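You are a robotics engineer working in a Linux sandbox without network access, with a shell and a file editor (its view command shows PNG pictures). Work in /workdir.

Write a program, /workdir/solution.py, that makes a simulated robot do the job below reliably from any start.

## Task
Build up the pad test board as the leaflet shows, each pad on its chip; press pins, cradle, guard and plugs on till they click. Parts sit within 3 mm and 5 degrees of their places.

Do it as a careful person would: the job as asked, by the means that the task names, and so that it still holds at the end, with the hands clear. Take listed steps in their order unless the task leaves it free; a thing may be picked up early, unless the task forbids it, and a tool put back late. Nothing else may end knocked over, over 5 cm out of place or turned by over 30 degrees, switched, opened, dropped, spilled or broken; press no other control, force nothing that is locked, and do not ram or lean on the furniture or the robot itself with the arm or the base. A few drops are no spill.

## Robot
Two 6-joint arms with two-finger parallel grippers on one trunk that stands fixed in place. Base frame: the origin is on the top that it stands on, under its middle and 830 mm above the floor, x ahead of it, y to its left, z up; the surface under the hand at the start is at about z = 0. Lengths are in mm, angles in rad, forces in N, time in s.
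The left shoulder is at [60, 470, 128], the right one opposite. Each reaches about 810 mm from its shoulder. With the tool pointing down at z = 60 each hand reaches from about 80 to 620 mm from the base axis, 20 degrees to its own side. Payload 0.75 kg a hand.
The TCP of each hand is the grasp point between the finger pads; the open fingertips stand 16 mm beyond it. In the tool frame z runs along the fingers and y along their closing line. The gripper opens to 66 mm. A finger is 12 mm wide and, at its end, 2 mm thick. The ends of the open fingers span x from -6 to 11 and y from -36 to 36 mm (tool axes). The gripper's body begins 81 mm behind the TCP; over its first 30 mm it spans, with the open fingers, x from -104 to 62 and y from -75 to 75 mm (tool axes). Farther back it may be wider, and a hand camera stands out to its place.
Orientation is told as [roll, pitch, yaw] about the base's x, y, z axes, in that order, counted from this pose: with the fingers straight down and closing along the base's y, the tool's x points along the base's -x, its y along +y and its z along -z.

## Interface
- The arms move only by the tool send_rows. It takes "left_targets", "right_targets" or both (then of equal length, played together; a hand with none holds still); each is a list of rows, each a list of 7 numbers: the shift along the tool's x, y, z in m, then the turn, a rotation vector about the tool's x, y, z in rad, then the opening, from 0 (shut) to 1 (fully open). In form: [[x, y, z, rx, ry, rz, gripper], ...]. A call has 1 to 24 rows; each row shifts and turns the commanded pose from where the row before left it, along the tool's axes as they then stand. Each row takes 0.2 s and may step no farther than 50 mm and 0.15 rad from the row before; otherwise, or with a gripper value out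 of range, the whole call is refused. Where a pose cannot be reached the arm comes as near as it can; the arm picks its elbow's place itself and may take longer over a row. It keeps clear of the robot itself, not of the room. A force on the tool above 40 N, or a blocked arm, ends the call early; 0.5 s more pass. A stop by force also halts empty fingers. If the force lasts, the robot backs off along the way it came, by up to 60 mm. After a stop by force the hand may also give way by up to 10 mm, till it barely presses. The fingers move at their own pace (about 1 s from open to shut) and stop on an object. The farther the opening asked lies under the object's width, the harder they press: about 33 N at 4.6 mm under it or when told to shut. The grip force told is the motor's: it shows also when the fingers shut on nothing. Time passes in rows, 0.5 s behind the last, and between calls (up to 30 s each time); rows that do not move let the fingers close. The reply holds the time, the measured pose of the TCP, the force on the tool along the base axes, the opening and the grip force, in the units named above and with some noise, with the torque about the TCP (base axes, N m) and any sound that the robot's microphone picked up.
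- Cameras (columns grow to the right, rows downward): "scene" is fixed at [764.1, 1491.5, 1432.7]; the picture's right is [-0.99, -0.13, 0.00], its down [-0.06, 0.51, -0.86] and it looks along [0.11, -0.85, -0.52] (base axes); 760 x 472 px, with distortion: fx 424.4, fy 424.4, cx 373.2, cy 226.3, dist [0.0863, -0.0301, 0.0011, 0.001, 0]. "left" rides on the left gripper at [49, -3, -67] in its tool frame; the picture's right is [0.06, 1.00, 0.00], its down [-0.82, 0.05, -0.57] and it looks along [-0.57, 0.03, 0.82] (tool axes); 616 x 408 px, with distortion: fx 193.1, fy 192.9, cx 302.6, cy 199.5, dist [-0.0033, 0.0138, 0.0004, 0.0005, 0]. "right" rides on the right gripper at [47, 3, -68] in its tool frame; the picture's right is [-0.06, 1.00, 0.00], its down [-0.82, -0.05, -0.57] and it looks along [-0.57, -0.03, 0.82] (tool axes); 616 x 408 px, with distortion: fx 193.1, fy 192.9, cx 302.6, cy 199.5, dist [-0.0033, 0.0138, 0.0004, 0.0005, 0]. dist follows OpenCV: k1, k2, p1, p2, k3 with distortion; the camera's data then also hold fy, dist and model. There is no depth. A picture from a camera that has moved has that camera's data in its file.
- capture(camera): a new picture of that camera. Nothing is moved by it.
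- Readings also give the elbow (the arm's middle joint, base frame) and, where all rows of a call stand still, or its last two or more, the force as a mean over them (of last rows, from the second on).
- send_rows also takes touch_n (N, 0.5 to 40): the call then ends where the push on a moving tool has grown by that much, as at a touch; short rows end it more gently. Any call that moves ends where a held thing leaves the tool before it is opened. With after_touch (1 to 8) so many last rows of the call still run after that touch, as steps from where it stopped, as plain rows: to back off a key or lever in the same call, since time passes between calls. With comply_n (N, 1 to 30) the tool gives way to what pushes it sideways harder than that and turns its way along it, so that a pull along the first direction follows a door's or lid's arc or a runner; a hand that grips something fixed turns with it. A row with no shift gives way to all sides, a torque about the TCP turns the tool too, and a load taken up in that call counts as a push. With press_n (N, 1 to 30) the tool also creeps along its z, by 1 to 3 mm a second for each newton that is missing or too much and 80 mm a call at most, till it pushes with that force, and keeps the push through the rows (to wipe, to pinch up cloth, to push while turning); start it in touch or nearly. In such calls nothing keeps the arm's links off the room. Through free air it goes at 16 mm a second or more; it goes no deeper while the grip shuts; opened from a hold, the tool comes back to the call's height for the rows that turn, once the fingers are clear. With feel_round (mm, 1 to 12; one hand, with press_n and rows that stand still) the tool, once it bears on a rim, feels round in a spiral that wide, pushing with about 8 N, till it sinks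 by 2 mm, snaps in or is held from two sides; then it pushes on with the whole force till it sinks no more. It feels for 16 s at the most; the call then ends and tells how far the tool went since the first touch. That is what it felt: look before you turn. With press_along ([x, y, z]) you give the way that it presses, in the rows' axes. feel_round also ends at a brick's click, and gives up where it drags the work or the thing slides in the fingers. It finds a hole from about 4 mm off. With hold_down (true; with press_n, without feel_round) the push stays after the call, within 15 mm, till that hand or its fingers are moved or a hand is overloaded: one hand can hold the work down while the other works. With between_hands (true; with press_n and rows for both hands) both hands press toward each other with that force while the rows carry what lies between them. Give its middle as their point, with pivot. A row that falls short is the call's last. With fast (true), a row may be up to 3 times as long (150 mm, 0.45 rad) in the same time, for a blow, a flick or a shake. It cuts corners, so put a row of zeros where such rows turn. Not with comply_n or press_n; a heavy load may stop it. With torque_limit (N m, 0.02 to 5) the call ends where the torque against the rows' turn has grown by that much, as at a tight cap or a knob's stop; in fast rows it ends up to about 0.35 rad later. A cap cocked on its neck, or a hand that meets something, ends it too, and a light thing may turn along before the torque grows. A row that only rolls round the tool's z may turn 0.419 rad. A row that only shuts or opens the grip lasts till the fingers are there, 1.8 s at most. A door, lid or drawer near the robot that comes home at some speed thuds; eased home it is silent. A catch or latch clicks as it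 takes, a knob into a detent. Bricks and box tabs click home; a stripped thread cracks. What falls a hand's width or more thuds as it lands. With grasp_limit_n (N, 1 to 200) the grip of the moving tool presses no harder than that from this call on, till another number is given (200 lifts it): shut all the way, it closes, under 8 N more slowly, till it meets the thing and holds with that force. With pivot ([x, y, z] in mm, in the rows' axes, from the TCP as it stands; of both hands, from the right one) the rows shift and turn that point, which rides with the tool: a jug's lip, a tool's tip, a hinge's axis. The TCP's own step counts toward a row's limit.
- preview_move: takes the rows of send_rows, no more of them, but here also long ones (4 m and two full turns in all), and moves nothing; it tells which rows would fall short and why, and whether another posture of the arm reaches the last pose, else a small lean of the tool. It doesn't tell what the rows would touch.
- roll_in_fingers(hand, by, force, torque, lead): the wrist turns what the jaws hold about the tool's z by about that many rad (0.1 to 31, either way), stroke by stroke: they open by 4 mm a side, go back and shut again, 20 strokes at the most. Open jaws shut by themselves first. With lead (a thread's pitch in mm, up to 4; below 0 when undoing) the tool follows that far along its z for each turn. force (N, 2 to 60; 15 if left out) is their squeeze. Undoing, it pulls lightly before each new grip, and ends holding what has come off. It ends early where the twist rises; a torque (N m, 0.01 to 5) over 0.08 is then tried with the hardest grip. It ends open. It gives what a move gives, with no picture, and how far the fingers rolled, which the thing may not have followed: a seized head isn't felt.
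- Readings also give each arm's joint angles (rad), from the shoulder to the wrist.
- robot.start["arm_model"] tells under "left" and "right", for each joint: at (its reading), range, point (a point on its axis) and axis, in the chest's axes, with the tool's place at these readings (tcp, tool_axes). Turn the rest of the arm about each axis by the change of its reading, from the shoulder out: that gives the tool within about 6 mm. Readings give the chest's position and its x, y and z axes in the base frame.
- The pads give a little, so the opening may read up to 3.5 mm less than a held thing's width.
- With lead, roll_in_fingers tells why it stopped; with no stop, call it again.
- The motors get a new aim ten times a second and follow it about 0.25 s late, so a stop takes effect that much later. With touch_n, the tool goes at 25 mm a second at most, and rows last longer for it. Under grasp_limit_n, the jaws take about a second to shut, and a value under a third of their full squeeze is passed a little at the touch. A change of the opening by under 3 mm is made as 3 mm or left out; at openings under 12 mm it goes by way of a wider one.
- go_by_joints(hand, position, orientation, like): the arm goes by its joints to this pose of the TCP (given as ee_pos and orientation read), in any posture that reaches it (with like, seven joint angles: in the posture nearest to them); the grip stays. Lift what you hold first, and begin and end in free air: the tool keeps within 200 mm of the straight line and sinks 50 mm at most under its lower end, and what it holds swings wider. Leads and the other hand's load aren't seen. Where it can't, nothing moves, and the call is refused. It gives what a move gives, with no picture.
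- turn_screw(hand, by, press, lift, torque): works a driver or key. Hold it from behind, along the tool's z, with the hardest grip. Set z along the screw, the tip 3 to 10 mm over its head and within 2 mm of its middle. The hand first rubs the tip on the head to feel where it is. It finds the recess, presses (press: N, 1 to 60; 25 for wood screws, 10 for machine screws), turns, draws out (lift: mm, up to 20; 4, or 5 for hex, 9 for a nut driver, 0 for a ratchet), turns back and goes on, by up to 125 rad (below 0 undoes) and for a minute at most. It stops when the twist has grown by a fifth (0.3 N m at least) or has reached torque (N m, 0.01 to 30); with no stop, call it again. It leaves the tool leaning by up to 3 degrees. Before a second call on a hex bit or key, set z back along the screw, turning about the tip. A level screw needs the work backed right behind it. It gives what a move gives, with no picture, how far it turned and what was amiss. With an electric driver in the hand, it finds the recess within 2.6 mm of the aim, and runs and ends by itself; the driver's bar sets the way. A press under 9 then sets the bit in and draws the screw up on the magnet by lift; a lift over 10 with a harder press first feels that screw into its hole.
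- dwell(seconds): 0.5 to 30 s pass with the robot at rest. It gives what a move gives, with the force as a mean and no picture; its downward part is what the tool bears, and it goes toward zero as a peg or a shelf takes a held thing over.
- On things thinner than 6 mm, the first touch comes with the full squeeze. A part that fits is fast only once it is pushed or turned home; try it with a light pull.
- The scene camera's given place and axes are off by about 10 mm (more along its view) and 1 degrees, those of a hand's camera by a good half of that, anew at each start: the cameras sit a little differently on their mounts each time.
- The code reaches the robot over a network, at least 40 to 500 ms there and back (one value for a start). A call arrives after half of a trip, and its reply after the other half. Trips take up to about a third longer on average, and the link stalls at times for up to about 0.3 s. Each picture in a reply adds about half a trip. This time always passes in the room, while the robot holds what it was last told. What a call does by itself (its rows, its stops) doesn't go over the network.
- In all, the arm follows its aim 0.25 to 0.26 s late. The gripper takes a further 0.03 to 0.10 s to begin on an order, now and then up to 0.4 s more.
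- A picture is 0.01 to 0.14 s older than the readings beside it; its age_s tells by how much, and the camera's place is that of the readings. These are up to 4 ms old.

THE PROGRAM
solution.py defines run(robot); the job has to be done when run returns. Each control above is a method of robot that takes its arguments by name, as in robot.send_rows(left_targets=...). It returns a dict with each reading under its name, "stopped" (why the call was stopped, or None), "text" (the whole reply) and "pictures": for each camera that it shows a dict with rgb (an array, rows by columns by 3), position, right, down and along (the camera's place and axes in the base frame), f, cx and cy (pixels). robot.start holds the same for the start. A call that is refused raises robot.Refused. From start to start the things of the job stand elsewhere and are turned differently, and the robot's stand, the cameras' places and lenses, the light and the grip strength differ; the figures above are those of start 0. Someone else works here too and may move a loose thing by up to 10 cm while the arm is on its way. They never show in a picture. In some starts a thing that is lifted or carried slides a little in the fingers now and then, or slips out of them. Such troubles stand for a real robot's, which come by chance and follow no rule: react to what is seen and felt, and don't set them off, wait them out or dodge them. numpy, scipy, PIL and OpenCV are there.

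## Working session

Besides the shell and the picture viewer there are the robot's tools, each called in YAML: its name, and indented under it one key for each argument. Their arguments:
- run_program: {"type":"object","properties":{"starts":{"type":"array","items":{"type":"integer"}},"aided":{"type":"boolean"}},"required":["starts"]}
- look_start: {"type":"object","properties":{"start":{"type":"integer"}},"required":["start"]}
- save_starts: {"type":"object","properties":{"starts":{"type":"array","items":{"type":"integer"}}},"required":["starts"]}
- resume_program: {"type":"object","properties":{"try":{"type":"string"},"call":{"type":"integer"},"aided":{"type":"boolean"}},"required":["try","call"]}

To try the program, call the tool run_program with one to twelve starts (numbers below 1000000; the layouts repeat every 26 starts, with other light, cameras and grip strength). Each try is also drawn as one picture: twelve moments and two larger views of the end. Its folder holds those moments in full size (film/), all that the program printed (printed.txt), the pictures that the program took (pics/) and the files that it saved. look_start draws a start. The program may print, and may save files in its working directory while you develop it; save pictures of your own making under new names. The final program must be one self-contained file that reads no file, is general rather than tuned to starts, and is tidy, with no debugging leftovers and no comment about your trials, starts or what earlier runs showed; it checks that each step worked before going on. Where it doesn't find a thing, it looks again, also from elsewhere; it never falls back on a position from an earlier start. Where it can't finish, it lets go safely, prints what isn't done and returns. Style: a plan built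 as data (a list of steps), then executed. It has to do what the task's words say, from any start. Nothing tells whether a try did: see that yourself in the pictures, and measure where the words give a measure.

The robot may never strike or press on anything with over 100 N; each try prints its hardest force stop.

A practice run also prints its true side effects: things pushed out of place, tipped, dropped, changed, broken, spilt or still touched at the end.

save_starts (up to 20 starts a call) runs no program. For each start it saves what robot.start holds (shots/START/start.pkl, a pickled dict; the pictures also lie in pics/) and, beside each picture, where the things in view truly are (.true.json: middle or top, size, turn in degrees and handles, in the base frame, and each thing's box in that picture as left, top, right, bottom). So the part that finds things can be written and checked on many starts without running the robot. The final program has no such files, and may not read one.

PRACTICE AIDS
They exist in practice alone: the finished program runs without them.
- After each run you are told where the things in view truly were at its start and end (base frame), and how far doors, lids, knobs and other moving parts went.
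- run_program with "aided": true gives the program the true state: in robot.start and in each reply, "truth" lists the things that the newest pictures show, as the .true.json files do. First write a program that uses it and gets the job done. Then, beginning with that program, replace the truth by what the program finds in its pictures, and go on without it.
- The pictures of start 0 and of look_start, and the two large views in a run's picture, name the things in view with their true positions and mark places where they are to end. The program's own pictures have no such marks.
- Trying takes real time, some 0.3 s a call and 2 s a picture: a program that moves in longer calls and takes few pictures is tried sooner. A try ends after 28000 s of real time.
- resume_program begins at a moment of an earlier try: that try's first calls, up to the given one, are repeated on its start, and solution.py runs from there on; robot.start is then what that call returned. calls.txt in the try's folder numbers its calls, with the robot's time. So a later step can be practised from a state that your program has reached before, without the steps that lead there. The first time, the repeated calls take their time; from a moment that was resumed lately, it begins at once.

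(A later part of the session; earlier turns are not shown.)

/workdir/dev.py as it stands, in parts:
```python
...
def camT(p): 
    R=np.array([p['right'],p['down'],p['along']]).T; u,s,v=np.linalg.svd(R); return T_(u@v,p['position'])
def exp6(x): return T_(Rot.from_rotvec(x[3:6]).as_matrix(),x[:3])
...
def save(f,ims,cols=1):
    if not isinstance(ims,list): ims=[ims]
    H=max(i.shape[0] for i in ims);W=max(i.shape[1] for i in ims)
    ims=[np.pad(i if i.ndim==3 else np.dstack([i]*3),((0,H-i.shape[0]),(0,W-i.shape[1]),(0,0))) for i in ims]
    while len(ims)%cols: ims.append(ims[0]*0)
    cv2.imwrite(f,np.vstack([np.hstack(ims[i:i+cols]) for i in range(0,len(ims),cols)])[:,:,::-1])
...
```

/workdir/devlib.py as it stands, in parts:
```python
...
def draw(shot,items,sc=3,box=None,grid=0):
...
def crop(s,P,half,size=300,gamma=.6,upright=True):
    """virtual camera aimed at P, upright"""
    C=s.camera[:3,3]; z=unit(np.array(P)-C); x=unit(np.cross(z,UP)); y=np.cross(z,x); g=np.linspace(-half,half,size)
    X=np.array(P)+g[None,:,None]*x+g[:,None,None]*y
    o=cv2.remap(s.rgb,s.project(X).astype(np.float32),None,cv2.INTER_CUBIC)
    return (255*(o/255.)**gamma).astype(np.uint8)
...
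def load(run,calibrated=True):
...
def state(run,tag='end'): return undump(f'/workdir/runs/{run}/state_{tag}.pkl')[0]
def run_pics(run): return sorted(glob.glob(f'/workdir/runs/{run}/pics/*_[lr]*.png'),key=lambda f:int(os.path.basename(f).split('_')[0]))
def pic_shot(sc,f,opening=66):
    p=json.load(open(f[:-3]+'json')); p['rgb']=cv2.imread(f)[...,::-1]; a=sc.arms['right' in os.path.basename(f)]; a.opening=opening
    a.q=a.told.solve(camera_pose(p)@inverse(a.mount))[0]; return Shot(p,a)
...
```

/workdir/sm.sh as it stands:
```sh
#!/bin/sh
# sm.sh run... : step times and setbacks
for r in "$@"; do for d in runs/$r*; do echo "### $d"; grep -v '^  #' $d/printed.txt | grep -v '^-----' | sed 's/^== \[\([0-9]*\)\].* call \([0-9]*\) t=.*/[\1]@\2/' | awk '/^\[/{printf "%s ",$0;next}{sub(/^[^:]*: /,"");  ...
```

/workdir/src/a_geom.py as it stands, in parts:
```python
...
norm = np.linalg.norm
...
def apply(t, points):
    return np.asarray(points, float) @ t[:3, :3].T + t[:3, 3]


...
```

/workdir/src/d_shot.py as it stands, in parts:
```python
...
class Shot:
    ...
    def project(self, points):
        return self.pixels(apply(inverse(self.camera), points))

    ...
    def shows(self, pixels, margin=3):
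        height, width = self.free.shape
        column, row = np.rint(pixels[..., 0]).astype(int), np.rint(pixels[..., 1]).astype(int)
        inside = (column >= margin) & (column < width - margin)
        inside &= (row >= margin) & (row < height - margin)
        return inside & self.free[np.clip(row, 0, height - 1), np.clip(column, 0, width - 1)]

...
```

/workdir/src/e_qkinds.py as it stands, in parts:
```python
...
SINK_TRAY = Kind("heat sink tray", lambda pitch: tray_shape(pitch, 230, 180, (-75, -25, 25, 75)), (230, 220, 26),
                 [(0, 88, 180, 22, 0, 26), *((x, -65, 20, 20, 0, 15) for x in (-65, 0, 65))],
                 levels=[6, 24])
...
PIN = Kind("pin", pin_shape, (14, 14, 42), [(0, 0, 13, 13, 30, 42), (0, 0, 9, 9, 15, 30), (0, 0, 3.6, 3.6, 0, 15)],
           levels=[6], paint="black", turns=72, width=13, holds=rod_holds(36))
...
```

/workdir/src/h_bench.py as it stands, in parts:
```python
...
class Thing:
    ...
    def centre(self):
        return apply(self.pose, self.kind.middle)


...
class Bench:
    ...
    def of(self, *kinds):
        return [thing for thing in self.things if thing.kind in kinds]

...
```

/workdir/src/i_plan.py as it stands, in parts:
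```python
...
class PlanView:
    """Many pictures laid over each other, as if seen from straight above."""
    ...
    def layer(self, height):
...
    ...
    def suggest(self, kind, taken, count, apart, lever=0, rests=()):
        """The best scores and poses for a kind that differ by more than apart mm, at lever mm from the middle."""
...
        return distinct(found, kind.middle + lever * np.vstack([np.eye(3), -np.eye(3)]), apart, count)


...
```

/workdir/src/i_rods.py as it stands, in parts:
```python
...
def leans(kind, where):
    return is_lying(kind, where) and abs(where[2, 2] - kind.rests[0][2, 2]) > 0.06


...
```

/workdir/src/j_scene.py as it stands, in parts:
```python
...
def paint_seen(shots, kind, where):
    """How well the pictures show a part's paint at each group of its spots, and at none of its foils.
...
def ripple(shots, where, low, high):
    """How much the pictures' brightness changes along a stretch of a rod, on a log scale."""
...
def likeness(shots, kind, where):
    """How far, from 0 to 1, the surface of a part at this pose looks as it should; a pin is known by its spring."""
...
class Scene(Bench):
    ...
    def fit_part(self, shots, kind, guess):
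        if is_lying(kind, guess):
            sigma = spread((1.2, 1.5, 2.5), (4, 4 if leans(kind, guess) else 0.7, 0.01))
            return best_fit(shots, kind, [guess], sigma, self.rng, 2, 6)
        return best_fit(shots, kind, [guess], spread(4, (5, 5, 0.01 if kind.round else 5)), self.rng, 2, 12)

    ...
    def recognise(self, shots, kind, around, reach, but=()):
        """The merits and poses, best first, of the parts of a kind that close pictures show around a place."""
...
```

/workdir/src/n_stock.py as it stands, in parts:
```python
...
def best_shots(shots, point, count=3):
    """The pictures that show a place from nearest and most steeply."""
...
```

```bash
cd /workdir && ./sm.sh 052 | cut -c1-200 | head -90; sed -n '/== \[10\]/,$p' runs/052_start2627/printed.txt | head -50 | cut -c1-200; grep -n "^  #.* pin " runs/052_start2627/printed.txt | head -30 | cut -c1-160
```

```text
### runs/052_start2627
[0]@0 [1]@129 [2]@183 [3]@350 [4]@404 [5]@454 [6]@516 [7]@568 [8]@633 [9]@735 [10]@839 
     ! no pin is to be seen
     ! no pin is to be seen
     ! no pin is to be seen
     ! no pin is to be seen
     ! no pin is to be seen
     ! no pin is to be seen
     ! no pin is to be seen
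     ! no pin is to be seen
     ! no pin is to be seen
     ! no pin is to be seen
[]@2243 [18]@2244 [19]@2283 
     ! press the fourth pin in; press the cradle on; lay the first fan in; lay the second fan in; press the guard on; press the red plug in; press the white 

### runs/052_start2630
[0]@0 [1]@128 [2]@189 [3]@390 [4]@439 [5]@500 [6]@547 [7]@598 [8]@656 [9]@729 [10]@797 [11]@909 [12]@1007 [13]@1056 [14]@1109 [15]@1187 [16]@1307 
     ! the fingers catch on something beside the white plug
     ! the fingers catch on something beside the white plug
     ! the fingers catch on something beside the white plug
     ! the fingers catch on something beside the white plug
     ! the fingers catch on something beside the white plug
     ! the fingers catch on something beside the white plug
     ! the fingers catch on something beside the white plug
     ! the white plug can't be grasped
     ! the fingers catch on something beside the white plug
     ! the fingers catch on something beside the white plug
[]@1649 [18]@1650 [19]@1690 
     ! press the white plug in; press the orange plug in

== [10] press the fourth pin in call 839 t=1423
  #943 pin [0.33 0.31 0.31 0.3 0.28]
  #952  closer 0.17
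  #961  closer 0.35
  #967  closer 0.23
  #973  closer 0.23
  #979  closer 0.25
press the fourth pin in: no pin is to be seen
  #1085 pin [0.31 0.25 0.25 0.23 0.23]
  #1091  closer 0.16
  #1100  closer 0.19
  #1109  closer 0.23
  #1115  closer 0.22
  #1124  closer 0.15
press the fourth pin in: no pin is to be seen
  #1228 pin [0.31 0.29 0.27 0.27 0.26]
  #1235  closer 0.32
  #1241  closer 0.26
  #1248  closer 0.15
  #1254  closer 0.26
  #1263  closer 0.21
press the fourth pin in: no pin is to be seen
  #1369 pin [0.52 0.3 0.3 0.28 0.27]
  #1375  closer 0.17
  #1381  closer 0.23
  #1387  closer 0.27
  #1393  closer 0.30
  #1399  closer 0.38
press the fourth pin in: no pin is to be seen
  #1506 pin [0.31 0.3 0.29 0.25 0.23]
  #1513  closer 0.20
  #1519  closer 0.27
  #1527  closer 0.19
  #1536  closer 0.23
  #1545  closer 0.22
press the fourth pin in: no pin is to be seen
  #1650 pin [0.39 0.37 0.37 0.3 0.3]
  #1657  closer 0.20
  #1663  closer 0.20
  #1669  closer 0.41
  #1675  closer 0.20
  #1681  closer 0.26
press the fourth pin in: no pin is to be seen
  #1786 pin [0.3 0.27 0.26 0.21 0.19]
  #1793  closer 0.34
  #1799  closer 0.17
  #1805  closer 0.31
  #1811  closer 0.20
  #1817  closer 0.22
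press the fourth pin in: no pin is to be seen
23:  #296 pin [0.6 0.43 0.42 0.39 0.33 0.32 0.31 0.28]
103:  #569 move pin Move right 0.75 True
104:  #577 approach pin [0.55 0.09]
122:  #635 move pin Move right 3.56 False
123:  #643 approach pin [0.62 0.3 0.11]
127:  #668 move pin Move right 0.67 True
128:  #677 approach pin [0.57 0.06 0]
146:  #737 move pin Move right 3.72 False
147:  #745 approach pin [0.3 0.19 0.12 0.11]
148:  #751 approach pin [0.35 0.18 0.06 0.03]
152:  #771 move pin Move right 0.72 True
153:  #779 approach pin [0.42]
154:  #785 approach pin [0.74 0.21]
172:  #943 pin [0.33 0.31 0.31 0.3 0.28]
179:  #1085 pin [0.31 0.25 0.25 0.23 0.23]
186:  #1228 pin [0.31 0.29 0.27 0.27 0.26]
193:  #1369 pin [0.52 0.3 0.3 0.28 0.27]
200:  #1506 pin [0.31 0.3 0.29 0.25 0.23]
207:  #1650 pin [0.39 0.37 0.37 0.3 0.3]
214:  #1786 pin [0.3 0.27 0.26 0.21 0.19]
221:  #1923 pin [0.29 0.28 0.25 0.25 0.24]
228:  #2064 pin [0.35 0.31 0.29 0.29 0.25]
235:  #2212 pin [0.48 0.3 0.27 0.27 0.27]
```

```bash
cd /workdir && cat src/e_qkinds.py src/i_plan.py
```

```text
FINGERTIP = np.array([3.5, 0, 16.4])
# A hold is the tool's pose in a part's frame, with its cost, and its further cost for mounting the part.
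Hold = namedtuple("Hold", "pose cost final")


def solids(*boxes):
    """Boxes that a hand must stay out of, each as x, y, length, width, bottom, top."""
    return np.array([[(x - l / 2, y - w / 2, low), (x + l / 2, y + w / 2, high)] for x, y, l, w, low, high in boxes])


def box_holds(top, floors):
    """Ways to hold a block by its sides, the fingertips reaching down to one of the floors."""
    holds = []
    for rank, floor in enumerate(floors):
        for tilt in np.array([0, 8, -8, 16, -16, 24, -24, 32, -32, 40, -40, 48, -48]) * DEG:
            rotation, middle = DOWNWARD @ turn("y", tilt)[:3, :3], (floor + top) / 2
            tip = middle * UP + rotation[:, 2] * (middle - floor - 4.9 * abs(np.sin(tilt))) / np.cos(tilt)
            holds.append(Hold(pose(rotation, tip - rotation @ FINGERTIP), 2 * tilt ** 2 + 0.5 * rank, 3 * tilt ** 2))
    return holds


def rod_holds(head):
    """Ways to hold a rod by its head, from along its axis to square to it and beyond.

    Only those that leave its tip on the camera's side are good for putting it in."""
    holds = []
    for tilt in (0, 15, 30, 40, 45, 50, 55, 60, 70, 83, 90, 97, 110, 120, 130):
        for signed in {tilt, -tilt}:
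            rotation = DOWNWARD @ turn("y", signed * DEG)[:3, :3]
            tip = head * UP + rotation[:, 2] * (3.5 if tilt > 20 else 5)
            holds.append(Hold(pose(rotation, tip - rotation @ FINGERTIP), 0, 0 if signed <= 0 else np.inf))
    return holds


def presses(top):
    """Ways to set the fingertips on the middle of a part's top."""
    holds = []
    for tilt in np.arange(-40, 41, 10) * DEG:
        rotation = DOWNWARD @ turn("y", tilt)[:3, :3]
        edge = FINGERTIP - (4 * np.sign(rotation[2, 0].round(3)), 0, 0)
        holds.append(Hold(pose(rotation, top * UP - rotation @ edge), 4 * tilt ** 2, 0))
    return holds


class Kind:
    """What all things of one sort share.

    levels are the heights of its plainest edges as it lies; paint is a word or a range of hues with their least
    saturation, which shows at its spots and not at its foils; turns tells how many turns about its upright leave it
    the same; flanks are the heights at which the sides of a rod show well."""

    def __init__(self, name, draw, size, bulk=None, levels=(), paint=None, turns=1, width=0, holds=()):
        self.name, self.size, self.levels, self.paint = name, np.array(size), levels, paint
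        self.width, self.holds, self.middle, self.round = width, holds, size[2] / 2 * UP, turns > 4
        self.solids = solids(*(bulk or [(0, 0, size[0], size[1], 0, size[2])]))
        self.turns = np.array([turn("z", 2 * np.pi * k / turns) for k in range(turns)])
        girth = np.sqrt(max(size))
        self.shape, self.sketch = draw(girth / 5), draw(girth / 2.2)
        self.squeeze, self.holes, self.ground, self.flanks = 200, (), 8, ()
        self.rests, self.rise, self.spots, self.foils = [np.eye(4)], 0, [self.middle[None]], []
        self.head = (size[2] - 8) * UP if self.round else self.middle
        self.skin = np.vstack([lattice(*((a, b, int((b - a) / girth) + 2) for a, b in box.T)) for box in self.solids[:9]])


def on_axis(*groups):
    return [np.outer(heights, UP) for heights in groups]


def pad_kind(name, thickness, paint):
    kind = Kind(name, lambda pitch: pad_shape(pitch, thickness), (24, 24, thickness),
                levels=[14], paint=paint, turns=4, width=24, holds=box_holds(thickness, [0.3 * thickness]))
    kind.rests, kind.rise, kind.squeeze = [np.eye(4), shift(z=8)], 2, 15
    return kind


def plug_kind(name, paint):
    kind = Kind(name, plug_shape, (13, 13, 32), [(0, 0, 12.6, 12.6, 10, 32), (0, 0, 3.8, 3.8, 0, 10)],
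                levels=[6], paint=paint, turns=72, width=12.6, holds=rod_holds(23))
    kind.spots, kind.flanks = on_axis((13, 17), (25, 29)), [(2, 4, 6, 8), (12, 18, 24, 30)]
    kind.foils = [lattice((0, 0, 1), *spans) for spans in (
        [(-9, -9, 1), (14, 28, 3)], [(9, 9, 1), (14, 28, 3)], [(-3, 3, 2), (37, 39, 2)], [(-5, 5, 2), (3, 5, 2)])]
    kind.rests = [shift(z=6.4) @ turn("y", 90 * DEG) @ shift(z=-21), shift(z=32) @ turn("y", np.pi)]
    return kind


BOARD = Kind("board", board_shape, (200, 116, 44), levels=[20], bulk=[
    (0, 0, 200, 116, 0, 19.6), (-36, 12, 26, 26, 0, 25.6), (0, 12, 26, 26, 0, 27.6), (36, 12, 26, 26, 0, 23.6),
    (-66, 12, 10, 46, 0, 31), (66, 12, 10, 46, 0, 31), (-74, 12, 6, 6, 0, 44), (74, 12, 6, 6, 0, 44),
    (-40, -39, 15, 15, 0, 31.7), (0, -39, 15, 15, 0, 31.7), (40, -39, 15, 15, 0, 31.7)])
SINK_TRAY = Kind("heat sink tray", lambda pitch: tray_shape(pitch, 230, 180, (-75, -25, 25, 75)), (230, 220, 26),
                 [(0, 88, 180, 22, 0, 26), *((x, -65, 20, 20, 0, 15) for x in (-65, 0, 65))],
                 levels=[6, 24])
FAN_TRAY = Kind("fan tray", lambda pitch: tray_shape(pitch, 260, 140, (-55, 0, 55)), (260, 220, 26),
                [(0, 88, 140, 22, 0, 26)], levels=[6, 24])
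BOARD.ground = 19.6
SINK_TRAY.holes = [(x, 88, 11) for x in (-75, -25, 25, 75)]
FAN_TRAY.holes = [(x, 88, 16.3) for x in (-55, 0, 55)]
LEAFLET = Kind("leaflet", leaflet_shape, (420, 193, 265), levels=[6, 264], bulk=[(0, 0, 430, 203, 0, 10)] + [
    (0, 6.4 * step - 12, 430, 178 - 12.8 * step, 0, 22.2 * (step + 1)) for step in range(12)])
SIGN = Kind("sign", sign_shape, (200, 90, 110), [(0, 0, 220, 110, 0, 60), (0, 0, 220, 65, 0, 120)],
            levels=[6, 110], paint=(20, 62, 0.4), turns=2)
POST = Kind("camera post", Shape, (100, 100, 800), [
    (0, 0, 96, 52, 0, 42), (0, 0, 52, 96, 0, 42), (0, 0, 80, 80, 0, 42), (0, 0, 66, 66, 0, 140), (-30, 0, 120, 60, 90, 800)])

FOOT = Kind("robot's foot", Shape, (260, 260, 14), [(0, 0, 270, 130, 0, 20), (0, 0, 130, 270, 0, 20), (0, 0, 220, 220, 0, 20)])

BLUE_PAD = pad_kind("blue pad", 6, (178, 225, 0.2))
PINK_PAD = pad_kind("pink pad", 4, (-55, 15, 0.12))
YELLOW_PAD = pad_kind("yellow pad", 8, (36, 66, 0.25))
SINK = Kind("heat sink", sink_shape, (164, 56, 30), [(0, 0, 164, 56, 0, 6), (0, 0, 90, 50, 0, 30)],
            levels=[6, 28], turns=2, width=50, holds=box_holds(30, [9, 16]))
PIN = Kind("pin", pin_shape, (14, 14, 42), [(0, 0, 13, 13, 30, 42), (0, 0, 9, 9, 15, 30), (0, 0, 3.6, 3.6, 0, 15)],
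           levels=[6], paint="black", turns=72, width=13, holds=rod_holds(36))
PIN.rests = [shift(z=5.6) @ turn("y", 83 * DEG) @ shift(z=-26), shift(z=42) @ turn("y", np.pi)]
PIN.spots, PIN.foils = on_axis((5, 8, 11, 16), (33, 36, 39)), on_axis(range(19, 28))
PIN.flanks = [(3, 8, 12, 16), (31, 34, 38, 41)]
CRADLE = Kind("cradle", cradle_shape, (97, 57, 23),
              levels=[21], paint=(185, 230, 0.25), turns=2, width=57, holds=box_holds(23, [4, 11]))
CRADLE.spots = [lattice((-45, 45, 3), (-25, 25, 2), (23, 23, 1))]
FAN = Kind("fan", fan_shape, (40, 40, 20), levels=[21], paint="black", turns=4, width=40, holds=box_holds(20, [10]))
FAN.spots, FAN.foils = ([lattice((-far, far, 2), (-far, far, 2), (20, 20, 1))] for far in (16, 3))
GUARD = Kind("guard", guard_shape, (92, 48, 15),
             levels=[14], turns=2, width=48, holds=box_holds(15, [3.5, 8.5]))
RED_PLUG = plug_kind("red plug", (-18, 10, 0.35))
WHITE_PLUG = plug_kind("white plug", "white")
ORANGE_PLUG = plug_kind("orange plug", (17, 62, 0.35))
PLUGS = RED_PLUG, WHITE_PLUG, ORANGE_PLUG


# ---------------------------------------------------------------- plan views

class PlanView:
    """Many pictures laid over each other, as if seen from straight above."""

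    def __init__(self, shots, low, high, step, bench):
        self.shots, self.low, self.step, self.layers = shots, np.array(low, float), step, {}
        self.screens = [thing for thing in bench.things if thing.kind in (LEAFLET, SIGN)]
        x, y = (np.arange(self.low[k] + 3.5 * step, high[k] + 4 * step, 8 * step) for k in (0, 1))
        self.ground = np.stack([*np.meshgrid(x, y), np.zeros((len(y), len(x)))], -1)
        self.ground[..., 2] = ndimage.uniform_filter(bench.level(self.ground), 2)

    def layer(self, height):
        """The colours and the edges of what lies that high over the ground."""
        if height not in self.layers:
            total = np.zeros((*np.multiply(self.ground.shape[:2], 8), 6), np.float32)
            for shot in self.shots:
                self._add(total, shot, self.ground + height * UP)
            total[..., :5] /= total[..., 5:] + 1e-4
            self.layers[height] = total[..., :3], total[..., 3:5]
        return self.layers[height]

    def _add(self, total, shot, knots):
        pixels, sight = shot.project(knots), shot.camera[:3, 3] - knots
        distance = norm(sight, axis=-1)
        seen = shot.shows(pixels) & (sight[..., 2] > 0.45 * distance)
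        for thing in self.screens:
            back = inverse(thing.pose)
            seen[seen] &= ~thing.kind.shape.hides(apply(back, shot.camera[:3, 3]), apply(back, knots[seen]), -12)
        if not seen.any():
            return
        rows, columns = (slice(k.min(), k.max() + 1) for k in np.nonzero(seen))
        weight = (seen * (sight[..., 2] / distance) ** 4 * (300 / distance) ** 2)[rows, columns]
        grid = cv2.resize(pixels[rows, columns].astype(np.float32), None, fx=8, fy=8)
        weight = np.maximum(2 * cv2.resize(np.float32(weight > 0), None, fx=8, fy=8) - 1, 0) * cv2.resize(
            np.float32(weight), None, fx=8, fy=8)
        weight *= cv2.remap(np.uint8(shot.free), grid, None, cv2.INTER_NEAREST)
        colour = cv2.remap(shot.smooth, grid, None, cv2.INTER_LINEAR, borderMode=cv2.BORDER_REPLICATE)
        total[8 * rows.start:8 * rows.stop, 8 * columns.start:8 * columns.stop] += weight[..., None] * np.dstack(
            [colour, edge_field(colour, 0.04), np.ones_like(weight)])

    def footprint(self, solids, where, image, low):
        """Paint the boxes of a thing at this pose into a plan image whose corner lies at low."""
        for box in solids:
            corners = apply(where, lattice(*((a, b, 2) for a, b in box.T)))[:, :2]
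            cells = cv2.convexHull(np.rint((corners - low) / self.step * 16).astype(np.int32))
            cv2.fillConvexPoly(image, cells, 1, shift=4)
        return image

    def search(self, kind, rest, taken):
        """Scores and poses at which a thing that lies as rest tells would explain the edges and colours."""
        points, tangents = kind.shape.outline(apply(inverse(rest), 5000 * UP))
        points, tangents = apply(rest, points), tangents @ rest[:3, :3].T
        points, tangents = (each[np.abs(tangents[:, 2]) < 0.6] for each in (points, tangents))
        upright_rod = kind.round and abs(rest[2, 2]) > 0.9
        heights = np.array([28] if upright_rod else kind.levels)
        levels = heights[np.abs(points[:, 2:] - heights).argmin(1)]
        radius = int((norm(points[:, :2], axis=1).max() + 14) / self.step)
        sweep = 0 if upright_rod else 2 * np.pi / (1 if kind.round else len(kind.turns))
        colour = self.layer(heights[0])[0]
        covered, blank = np.zeros(colour.shape[:2], np.float32), np.zeros((2 * radius + 1,) * 2, np.float32)
        for thing in taken:
            tall = thing.kind.solids[:, 1, 2] > thing.kind.ground + 6.5 + kind.rise
            self.footprint(thing.kind.solids[tall], thing.pose, covered, self.low)
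        if kind.paint:
            black = kind.paint == "black"
            match = cv2.dilate(colour_match(kind.paint, colour), self.disc(3.5 * black))
            near, far = self.disc(8 if black else 3), self.disc(12 if black else 8)
        down, across = np.indices(blank.shape) - radius
        found = []
        for yaw in np.linspace(0, sweep, int(sweep * radius / 3) + 1, endpoint=False):
            cells = np.rint(apply(turn("z", yaw), points)[:, 1::-1] / self.step).astype(int) + radius
            doubled = 2 * (np.arctan2(tangents[:, 1], tangents[:, 0]) + yaw) + np.pi
            score = 0
            for level in heights:
                for channel, wave in enumerate((np.cos, np.sin)):
                    kernel = blank.copy()
                    np.add.at(kernel, tuple(cells[levels == level].T), wave(doubled[levels == level]) / len(points))
                    score = score + correlate(self.layer(level)[1][..., channel], kernel)
            if kind.paint:
                inside = self.footprint(kind.solids, turn("z", yaw) @ rest, blank.copy(), -radius * self.step)
                around = cv2.dilate(inside, far) - cv2.dilate(inside, near)
                left = down * np.cos(yaw) > across * np.sin(yaw)
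                own, *sides = (correlate(match, area / area.sum()) for area in (inside, around * left, around * ~left))
                score *= np.sqrt(np.clip(own - np.maximum(*sides) + 0.15, 0, 1))
            peaks = np.argwhere((score == cv2.dilate(score, np.ones((5, 5)))) & (score > 0.05) & (covered == 0))
            for row, column in peaks[np.argsort(-score[tuple(peaks.T)])[:12]]:
                x, y = self.low + self.step * np.array([column, row])
                found.append((score[row, column], flat(x, y, self.ground[row // 8, column // 8, 2], yaw) @ rest))
        return found

    def clutter(self, kind, where):
        """The share of sharp edges on the ground that a thing at this pose would cover; glare has none."""
        edges = norm(self.layer(0)[1], axis=2)
        sharp = cv2.morphologyEx(edges, cv2.MORPH_TOPHAT, np.ones((5, 5))) > 0.35
        under = self.footprint(kind.solids, where, 0 * edges, self.low) > 0
        return np.mean(sharp[under]) if under.any() else 1.0

    def disc(self, radius):
        return cv2.getStructuringElement(cv2.MORPH_ELLIPSE, (int(2 * radius / self.step) | 1,) * 2)

    def suggest(self, kind, taken, count, apart, lever=0, rests=()):
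        """The best scores and poses for a kind that differ by more than apart mm, at lever mm from the middle."""
        found = [each for rest in rests or kind.rests for each in self.search(kind, rest, taken)]
        return distinct(found, kind.middle + lever * np.vstack([np.eye(3), -np.eye(3)]), apart, count)


def distinct(found, points, apart, count):
    """The best of the scored poses that carry the points to different places."""
    kept, places = [], np.zeros((0, len(points), 3))
    for score, where in sorted(found, key=lambda pair: -pair[0]):
        place = apply(where, points)
        if len(kept) < count and (norm(places - place, axis=2).max(1) > apart).all():
            kept, places = kept + [(score, where)], np.vstack([places, [place]])
    return kept


def edge_field(colour, faint):
    """For each pixel the doubled direction across its edge times its clearness, which is a half at a faint one."""
    dx, dy = (cv2.Sobel(colour, -1, k, 1 - k, scale=1 / 8) for k in (1, 0))
    xx, yy, xy, grey = (cv2.transform(each, np.full((1, 3), 1 / 3)) for each in (dx * dx, dy * dy, dx * dy, colour))
    return np.dstack([xx - yy, 2 * xy]) / (xx + yy + np.square(faint * (grey + 25)))[..., None]


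def correlate(image, kernel):
    return cv2.filter2D(image, -1, kernel, borderType=cv2.BORDER_CONSTANT)


def colour_match(paint, colour):
    """How well colours (rows, columns, rgb) suit a paint; a step of 1 is a clear difference."""
    hue, saturation, value = np.moveaxis(cv2.cvtColor(np.float32(colour), cv2.COLOR_RGB2HSV), -1, 0)
    if paint == "black":
        return 2 * np.log(120 / (value + 8))
    if paint == "white":
        return 3 * np.log(value + 8) - 10 * np.maximum(saturation - 0.15, 0)
    first, last, least = paint
    astray = np.abs(wrap((hue - (first + last) / 2) * DEG)) / DEG - (last - first) / 2
    washed_out = (least < 0.15) * 0.4 * ramp(np.min(colour, -1), 235, 250)
    return np.float32(np.maximum(ramp(astray, 8, 0) * ramp(saturation, least / 2, least), washed_out))
```

```bash
cd /workdir && cat > t57.py <<'EOF'
import sys
from devlib import *
run='052_start2627'
sc=state(run,10)
print([(t.kind.name,t.centre.round()) for t in sc.things])
P=np.array([803,-321,14.])
fs=run_pics(run)
out=[]
for f in fs:
    n=int(os.path.basename(f).split('_')[0])
    p=json.load(open(f[:-3]+'json')); C=np.array(p['position']); 
    if 'right' not in f: continue
    d=norm(C-P)
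    if d<300:
        s=pic_shot(sc,f)
        if s.shows(s.project(P[None]))[0]:
            out.append((n,d,s))
print(len(fs),[(n,int(d)) for n,d,s in out])
ims=[]
for n,d,s in out[:12]+out[-12:]:
    o=crop(s,P,50,220); cv2.putText(o,f'{n} {d:.0f}',(3,14),0,.5,(255,255,0)); ims.append(o)
while len(ims)%6: ims.append(0*ims[0])
save('v/a.png',np.vstack([np.hstack(ims[i:i+6]) for i in range(0,len(ims),6)]))
EOF
python t57.py; cat dev.py | head -30
```

```text
[('camera post', array([  0.,   0., 400.])), ("robot's foot", array([ 60., 470.,   7.])), ("robot's foot", array([  60., -470.,    7.])), ('board', array([ 473., -158.,   22.])), ('sign', array([-90., 120.,  55.])), ('leaflet', array([ 125., -696.,  132.])), ('heat sink tray', array([ 666., -311.,   13.])), ('fan tray', array([307.,  46.,  13.])), ('cradle', array([392.,  49.,  20.])), ('guard', array([234., 154.,  16.])), ('fan', array([292.,  82.,  18.])), ('fan', array([368., -43.,  17.])), ('red plug', array([321., -83.,  14.])), ('orange plug', array([436.,  94.,  10.])), ('white plug', array([333., 151.,  15.])), ('blue pad', array([ 501., -132.,   29.])), ('pink pad', array([ 484., -163.,   30.])), ('yellow pad', array([ 466., -195.,   28.])), ('heat sink', array([ 484., -163.,   47.])), ('pin', array([500., -97.,  44.])), ('pin', array([ 468., -230.,   44.])), ('pin', array([ 436., -213.,   44.]))]
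589 [(284, 234), (287, 281), (296, 270), (300, 202), (303, 136), (306, 227), (309, 274), (335, 248), (338, 280), (354, 151), (357, 154), (402, 166), (405, 191), (459, 276), (462, 240), (509, 185), (512, 165), (976, 290), (979, 217), (998, 229), (1025, 292), (1031, 274), (1108, 219), (1126, 217), (1170, 272), (1252, 234), (1255, 289), (1267, 193), (1273, 243), (1312, 169), (1315, 178), (1424, 238), (1427, 214), (1441, 147), (1444, 154), (1447, 168), (1450, 179), (1453, 265), (1456, 276), (1517, 286), (1533, 218), (1569, 213), (1604, 176), (1607, 179), (1689, 231), (1692, 286), (1704, 195), (1707, 224), (1710, 224), (1727, 150), (1730, 157), (1733, 173), (1736, 183), (1832, 217), (1835, 286), (1853, 184), (1870, 287), (1876, 277), (1879, 284), (1882, 293), (1888, 150), (1891, 155), (1967, 238), (1970, 294), (1983, 200), (1989, 166), (1992, 256), (2016, 172), (2019, 178), (2022, 147), (2025, 149), (2028, 257), (2031, 292), (2096, 211), (2134, 217), (2179, 269), (2182, 299), (2249, 217), (2262, 291), (2268, 228), (2272, 233), (2294, 158), (2297, 159), (2304, 275), (2310, 241), (2313, 178), (2316, 184)]
import numpy as np,pickle,cv2,glob
from scipy.spatial.transform import Rotation as Rot
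from scipy.optimize import least_squares
from lib0 import *
def T_(R,p):
    T=np.eye(4);T[:3,:3]=R;T[:3,3]=p;return T
def camT(p): 
    R=np.array([p['right'],p['down'],p['along']]).T; u,s,v=np.linalg.svd(R); return T_(u@v,p['position'])
def exp6(x): return T_(Rot.from_rotvec(x[3:6]).as_matrix(),x[:3])
def log6(T): return np.r_[T[:3,3],Rot.from_matrix(T[:3,:3]).as_rotvec()]
def proj(p,T,X):
    Y=(np.asarray(X,float)-T[:3,3])@T[:3,:3]; x=Y[...,0]/Y[...,2]; y=Y[...,1]/Y[...,2]; r2=x*x+y*y; k=p['dist']
    f=1+k[0]*r2+k[1]*r2*r2
    return np.stack([p['f']*(x*f+2*k[2]*x*y+k[3]*(r2+2*x*x))+p['cx'],p['fy']*(y*f+k[2]*(r2+2*y*y)+2*k[3]*x*y)+p['cy']],-1)
def corners(t):
    s=np.array(t['size'])/2; c=np.array([[a,b,d] for a in(-1,1) for b in(-1,1) for d in(-1,1)])*s
    return c@Rz(t['yaw']).T+t['centre']
def zoom(im,box,sc,grid=20):
    a,b,c,d=box; o=cv2.resize(im[b:d,a:c],None,fx=sc,fy=sc,interpolation=cv2.INTER_CUBIC)
    if grid:
        for x in range((a//grid+1)*grid,c,grid):
            X=int((x-a+.5)*sc); cv2.line(o,(X,0),(X,8),(0,255,255),1); cv2.putText(o,str(x),(X-12,20),0,.4,(0,255,255),1)
        for y in range((b//grid+1)*grid,d,grid):
            Y=int((y-b+.5)*sc); cv2.line(o,(0,Y),(8,Y),(0,255,255),1); cv2.putText(o,str(y),(10,Y+4),0,.4,(0,255,255),1)
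    return o
def save(f,ims,cols=1):
    if not isinstance(ims,list): ims=[ims]
    H=max(i.shape[0] for i in ims);W=max(i.shape[1] for i in ims)
    ims=[np.pad(i if i.ndim==3 else np.dstack([i]*3),((0,H-i.shape[0]),(0,W-i.shape[1]),(0,0))) for i in ims]
    while len(ims)%cols: ims.append(ims[0]*0)
```

View /workdir/v/a.png

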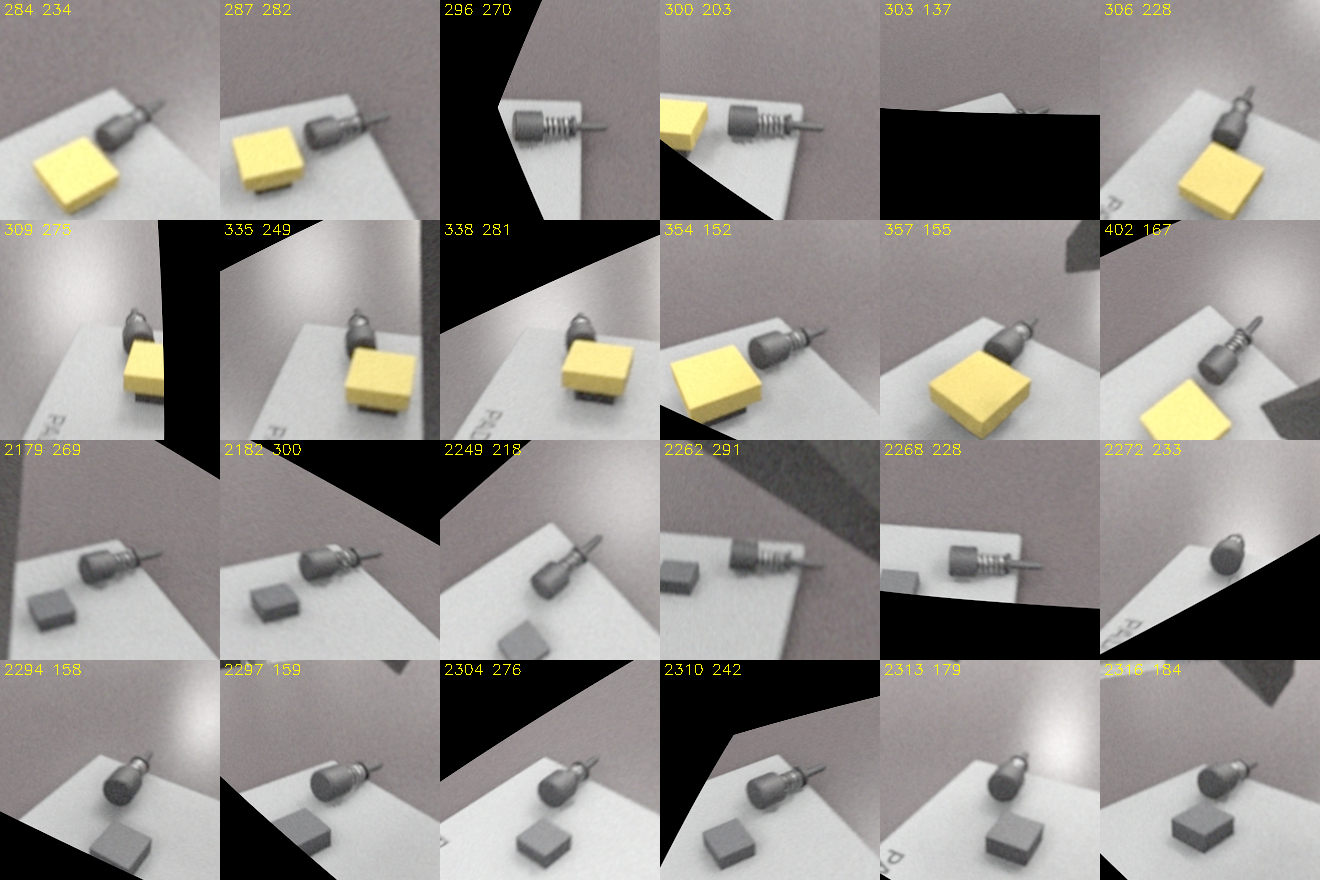

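```bash
cd /workdir && cat > t58.py <<'EOF'
import sys,time
from devlib import *
run='052_start2627'
sc=state(run,10)
P=np.array([803,-321,14.])
fs=run_pics(run)
def shots_in(a,b): return [pic_shot(sc,f) for f in fs if a<=int(os.path.basename(f).split('_')[0])<=b]
ims=[]
for a,b in ((950,1065),(1095,1205),(1240,1345)):
    S=shots_in(a,b); print(len(S))
    B=best_shots(S,P)
    for reach in (6,15):
        r=sc.recognise(B,PIN,P,reach); print([(round(m,2),apply(w,PIN.middle).round()) for m,w in r])
    f=sc.fit_part(B,PIN,r[0][1]); print('score',f.score,f.count,'like',likeness(B,PIN,f.pose),'coil',ripple(B,f.pose,18.5,28.5),ripple(B,f.pose,32.5,39.5),paint_seen(B,PIN,f.pose),'lean',leans(PIN,f.pose))
    ims+=[draw(s,[(PIN.shape,f.pose)],6) for s in B]
    tr=sc.of(SINK_TRAY)[0]
    plan=PlanView(S,tr.centre[:2]-270,tr.centre[:2]+270,2,sc)
    h=plan.suggest(PIN,sc.things,30,20); print([(round(float(m),2),int(norm(apply(w,PIN.middle)-P))) for m,w in h])
save('v/a.png',ims,3)
save('v/b.png',np.uint8(plan.layer(6)[0]))
EOF
python t58.py; cat src/d_shot.py
```

```text
35
[(np.float64(0.18), array([ 800., -333.,   14.])), (np.float64(0.15), array([ 790., -336.,   11.])), (np.float64(0.14), array([ 794., -331.,   22.])), (np.float64(0.1), array([ 805., -324.,   15.]))]
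[(np.float64(0.17), array([ 771., -321.,   15.])), (np.float64(0.16), array([ 804., -332.,   12.])), (np.float64(0.16), array([ 772., -323.,   10.])), (np.float64(0.15), array([ 794., -331.,   21.]))]
score 0.2931306857379042 580 like 0.49553204 coil -2.890051 -2.8358316 0.08900791 lean False
[(0.34, 33), (0.3, 120), (0.3, 10), (0.28, 59), (0.27, 336), (0.25, 398), (0.25, 38), (0.23, 321), (0.22, 437), (0.22, 392), (0.22, 306), (0.22, 220), (0.21, 332), (0.2, 395), (0.2, 308), (0.2, 312), (0.2, 308), (0.19, 395), (0.19, 307), (0.18, 170), (0.18, 431), (0.17, 304), (0.17, 24), (0.17, 390), (0.17, 312), (0.17, 331), (0.16, 29), (0.16, 260), (0.16, 437), (0.15, 420)]
32
[(np.float64(0.22), array([ 797., -331.,   16.])), (np.float64(0.18), array([ 803., -334.,   15.])), (np.float64(0.18), array([ 792., -333.,   10.])), (np.float64(0.08), array([ 790., -338.,   13.]))]
[(np.float64(0.22), array([ 797., -331.,   16.])), (np.float64(0.18), array([ 791., -333.,   10.])), (np.float64(0.08), array([ 790., -338.,   13.])), (np.float64(0.08), array([ 795., -310.,   11.]))]
score 0.5716478446913544 547 like 0.37599784 coil -3.391153 -3.0034978 0.30942777 lean False
[(0.42, 32), (0.38, 11), (0.31, 433), (0.29, 395), (0.26, 395), (0.26, 356), (0.25, 330), (0.24, 388), (0.24, 392), (0.21, 398), (0.21, 352), (0.2, 28), (0.2, 59), (0.19, 432), (0.18, 209), (0.17, 406), (0.17, 159), (0.17, 306), (0.17, 432), (0.16, 355), (0.16, 353), (0.16, 185), (0.16, 28), (0.16, 423), (0.16, 326), (0.16, 314), (0.15, 305), (0.15, 417), (0.15, 199), (0.15, 316)]
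33
[(np.float64(0.19), array([ 799., -314.,   14.])), (np.float64(0.14), array([ 766., -325.,   25.])), (np.float64(0.13), array([ 808., -334.,    9.])), (np.float64(0.1), array([ 778., -335.,   29.]))]
[(np.float64(0.2), array([ 799., -314.,   14.])), (np.float64(0.14), array([ 785., -335.,   21.])), (np.float64(0.13), array([ 766., -325.,   25.])), (np.float64(0.07), array([ 805., -333.,   11.]))]
score 0.2517011942450884 533 like 0.77956337 coil -2.6025736 -3.4919522 0.10233861 lean False
[(0.37, 29), (0.36, 6), (0.33, 388), (0.29, 387), (0.28, 385), (0.27, 392), (0.27, 431), (0.26, 412), (0.26, 179), (0.24, 405), (0.23, 219), (0.22, 108), (0.22, 376), (0.2, 430), (0.2, 436), (0.2, 431), (0.2, 309), (0.2, 393), (0.19, 98), (0.18, 234), (0.18, 358), (0.18, 310), (0.17, 369), (0.17, 221), (0.17, 432), (0.16, 58), (0.16, 19), (0.16, 281), (0.15, 364), (0.15, 175)]


# ---------------------------------------------------------------- pictures

Fit = namedtuple("Fit", "pose score count information")
FINGER_RIM = np.array([(-18.1, 4.6, -30), (-1.4, 0, 16.4), (8.4, 0, 16.4), (8.4, 2, 16.4),
                       (13.6, 13.7, -10), (21, 24, -27)])


def camera_pose(picture):
    u, _, v = np.linalg.svd(np.array([picture["right"], picture["down"], picture["along"]]).T)
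    return pose(u @ v, picture["position"])


class Shot:
    """One picture of a hand camera, with the arm's joint readings and opening at that moment."""

    def __init__(self, picture, arm):
        self.rgb = np.ascontiguousarray(picture["rgb"])
        self.arm, self.q, self.opening = arm, arm.q, arm.opening
        self.focal = np.array([picture["f"], picture.get("fy", picture["f"])])
        self.centre = np.array([picture["cx"], picture["cy"]])
        self.distortion = np.array(picture.get("dist", np.zeros(5)), float)
        self.smooth = cv2.GaussianBlur(self.rgb.astype(np.float32), (0, 0), 0.6)
        self.blockers = []
        self.refresh()

    def refresh(self):
        """Place the camera and mask the fingers, by what is now known about the arm."""
        self.tool = self.arm.link.forward(self.q)
        self.camera = self.tool @ self.arm.lens
        covered = np.zeros(self.rgb.shape[:2], np.uint8)
        for side in (-1, 1):
            corners = (FINGER_RIM + (0, self.opening / 2, 0)) * (1, side, 1)
            rim = self.pixels(apply(inverse(self.arm.lens), corners))
            rim = np.vstack([rim[0] + 900 * unit(rim[0] - rim[1]), rim, rim[-1] + (900 * side, 0)])
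            cv2.fillPoly(covered, [np.rint(np.vstack([rim, (900 * side, 2000)])).astype(np.int32)], 1)
        self.free = cv2.dilate(covered, np.ones((7, 7), np.uint8)) == 0

    def seen_in(self, frame):
        """The same picture, with its camera's place told in another frame."""
        view = copy.copy(self)
        view.camera, view.blockers = inverse(frame) @ self.camera, []
        return view

    def pixels(self, points):
        """Where points given in the camera's frame show."""
        k1, k2, p1, p2 = self.distortion[:4]
        depth = np.maximum(points[..., 2], 1e-3)
        x, y = np.clip(points[..., 0] / depth, -3, 3), np.clip(points[..., 1] / depth, -3, 3)
        r2 = x * x + y * y
        gain = 1 + k1 * r2 + k2 * r2 * r2
        bent = np.stack([x * gain + 2 * p1 * x * y + p2 * (r2 + 2 * x * x),
                         y * gain + p1 * (r2 + 2 * y * y) + 2 * p2 * x * y], -1)
        return bent * self.focal + self.centre

    def project(self, points):
        return self.pixels(apply(inverse(self.camera), points))

    def rays(self, pixels):
        """The directions, in the camera's frame, in which pixels look."""
        pixels = np.asarray(pixels, float)
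        rays = np.concatenate([(pixels - self.centre) / self.focal, pixels[..., :1] * 0 + 1], -1)
        for _ in range(12):
            rays[..., :2] += 0.8 * (pixels - self.pixels(rays)) / self.focal
        return rays

    def shows(self, pixels, margin=3):
        height, width = self.free.shape
        column, row = np.rint(pixels[..., 0]).astype(int), np.rint(pixels[..., 1]).astype(int)
        inside = (column >= margin) & (column < width - margin)
        inside &= (row >= margin) & (row < height - margin)
        return inside & self.free[np.clip(row, 0, height - 1), np.clip(column, 0, width - 1)]

    @staticmethod
    def sample(image, pixels):
        grid = pixels.astype(np.float32).reshape(-1, pixels.shape[-2], 2)
        values = cv2.remap(image, grid, None, cv2.INTER_LINEAR, borderMode=cv2.BORDER_REPLICATE)
        return values.reshape(pixels.shape[:-1] + image.shape[2:])

    def outline(self, shape, where):
        """The edge points of a part at this pose that the picture can show, and their directions."""
        to_camera = inverse(self.camera) @ where
        points, tangents = shape.outline(inverse(to_camera)[:3, 3])
        seen = self.shows(self.pixels(apply(to_camera, points)))
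        for other, place in self.blockers:
            back = inverse(place)
            seen &= ~other.hides(apply(back, self.camera[:3, 3]), apply(back @ where, points), -0.7)
        return points[seen], tangents[seen]

    def profiles(self, shape, where, steps):
        """For each edge point that shows: its height on the part, how it moves across its edge
        with a twist of the part, and the picture's contrast at each of the steps across."""
        points, tangents = self.outline(shape, where)
        if len(points) < 3:
            return np.zeros(0), np.zeros((0, 6)), np.zeros((0, len(steps)))
        to_camera = inverse(self.camera) @ where
        pixels = self.pixels(apply(to_camera, points))
        moves = np.stack([self.pixels(apply(to_camera, points + 0.01 * axis)) - pixels for axis in np.eye(3)], 1) / 0.01
        along = unit(np.einsum("ni,nij->nj", tangents, moves))
        normals = along[:, ::-1] * (-1, 1)
        slope = np.einsum("nij,nj->ni", moves, normals)
        line = pixels[:, None] + normals[:, None] * (steps[0] - 1.75 + 0.5 * np.arange(len(steps) + 7))[:, None]
        colours = sum(self.sample(self.smooth, line + k * along[:, None]) for k in (-1, 0, 1)) / 3
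        grey, change = colours.mean(2), colours[:, 5:-2] - colours[:, 2:-5]
        level = grey.mean(1, keepdims=True) if shape.waist else (grey[:, 3:-4] + grey[:, 4:-3]) / 2
        return points[:, 2], np.c_[slope, np.cross(points, slope)], norm(change, axis=2) / 2.6 / (level + 25)


def gather(shots, shape, where, reach):
    """The edge profiles of a part in all the pictures, and the steps (pixels) at which they were taken."""
    steps = np.arange(-reach - 0.5, reach + 0.6, 0.5)
    return steps, *map(np.concatenate, zip(*(shot.profiles(shape or shot.only, where, steps) for shot in shots)))


def agreement(shape, heights, marks):
    """The mean of the marks (..., points), taken so that both halves of a waisted shape count."""
    if not (shape and shape.waist):
        return marks.mean(-1)
    halves = np.array([heights < shape.waist, heights >= shape.waist]).T
    return np.sqrt(np.prod((marks @ halves + 0.5) / (halves.sum(0) + 1), -1))


def seek(shots, shape, guess, sigma, rng, reach):
    """The pose, among very many around the guess, at which the shape's edges lie on most contrast."""
    steps, heights, slope, contrast = gather(shots, shape, guess, reach)
    if len(slope) < 8:
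        return guess
    marks = np.pad(contrast / (contrast + 0.06), ((0, 0), (1, 1)))
    twists, centre = np.zeros((1, 6)), shape.points.mean(0)
    for share in (0.8, 0.3, 0.12):
        jitter = rng.normal(size=(1200, 6)) * sigma * share
        jitter[:, :3] -= np.cross(jitter[:, 3:], centre)
        twists = np.vstack([twists, twists[rng.integers(len(twists), size=len(jitter))] + jitter])
        columns = np.clip(2 * (twists @ slope.T - steps[0]) + 1.5, 0, len(steps) + 1).astype(int)
        twists = twists[np.argsort(-agreement(shape, heights, marks[np.arange(len(slope)), columns]))[:25]]
    moved = from_twist(twists[0])
    moved[:3, 3] += centre + np.cross(twists[0, 3:], centre) - moved[:3, :3] @ centre
    return guess @ moved


def fit_shape(shots, shape, guess, sigma, reaches=(6, 4, 2.5, 1.5), start=None):
    """The pose near guess (sigma: how near, as a twist) where the shape's edges meet the pictures'."""
    where, prior = guess if start is None else start, np.eye(6)
    prior[:3, 3:] = np.cross(np.eye(3), shape.points.mean(0)).T if shape else 0
    prior = prior.T @ np.diag(1 / np.square(sigma)) @ prior
    for reach in reaches:
        steps, heights, slope, contrast = gather(shots, shape, where, reach)
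        if not len(slope):
            return Fit(where, 0.0, 0, np.zeros((6, 6)))
        before, middle, after = contrast[:, :-2], contrast[:, 1:-1], contrast[:, 2:]
        peaks = middle * (middle >= before) * (middle > after)
        nearness = np.exp(-0.7 * (steps[1:-1] / reach) ** 2)
        index = np.arange(len(peaks)), (np.minimum(peaks, 0.25) ** 0.7 * nearness).argmax(1)
        bend = np.maximum(2 * middle[index] - before[index] - after[index], 1e-9)
        offset = steps[1:-1][index[1]] + 0.25 * np.clip((after[index] - before[index]) / bend, -1, 1)
        clear = ramp(peaks[index], 0.015, 0.065)
        drift, step = to_twist(inverse(guess) @ where), np.zeros(6)
        for scale in (1.0, 0.6, 0.4, 0.3, 0.3):
            weight = clear / (1 + ((offset - slope @ step) / max(scale * reach, 0.6)) ** 2) ** 2
            information = slope.T @ (slope * weight[:, None])
            step = np.linalg.solve(information + prior, slope.T @ (weight * offset) - prior @ drift)
        where = where @ from_twist(step)
    marks = clear * np.exp(-0.5 * ((offset - slope @ step) / 0.7) ** 2)
    return Fit(where, float(agreement(shape, heights, marks)), len(marks), information)
```

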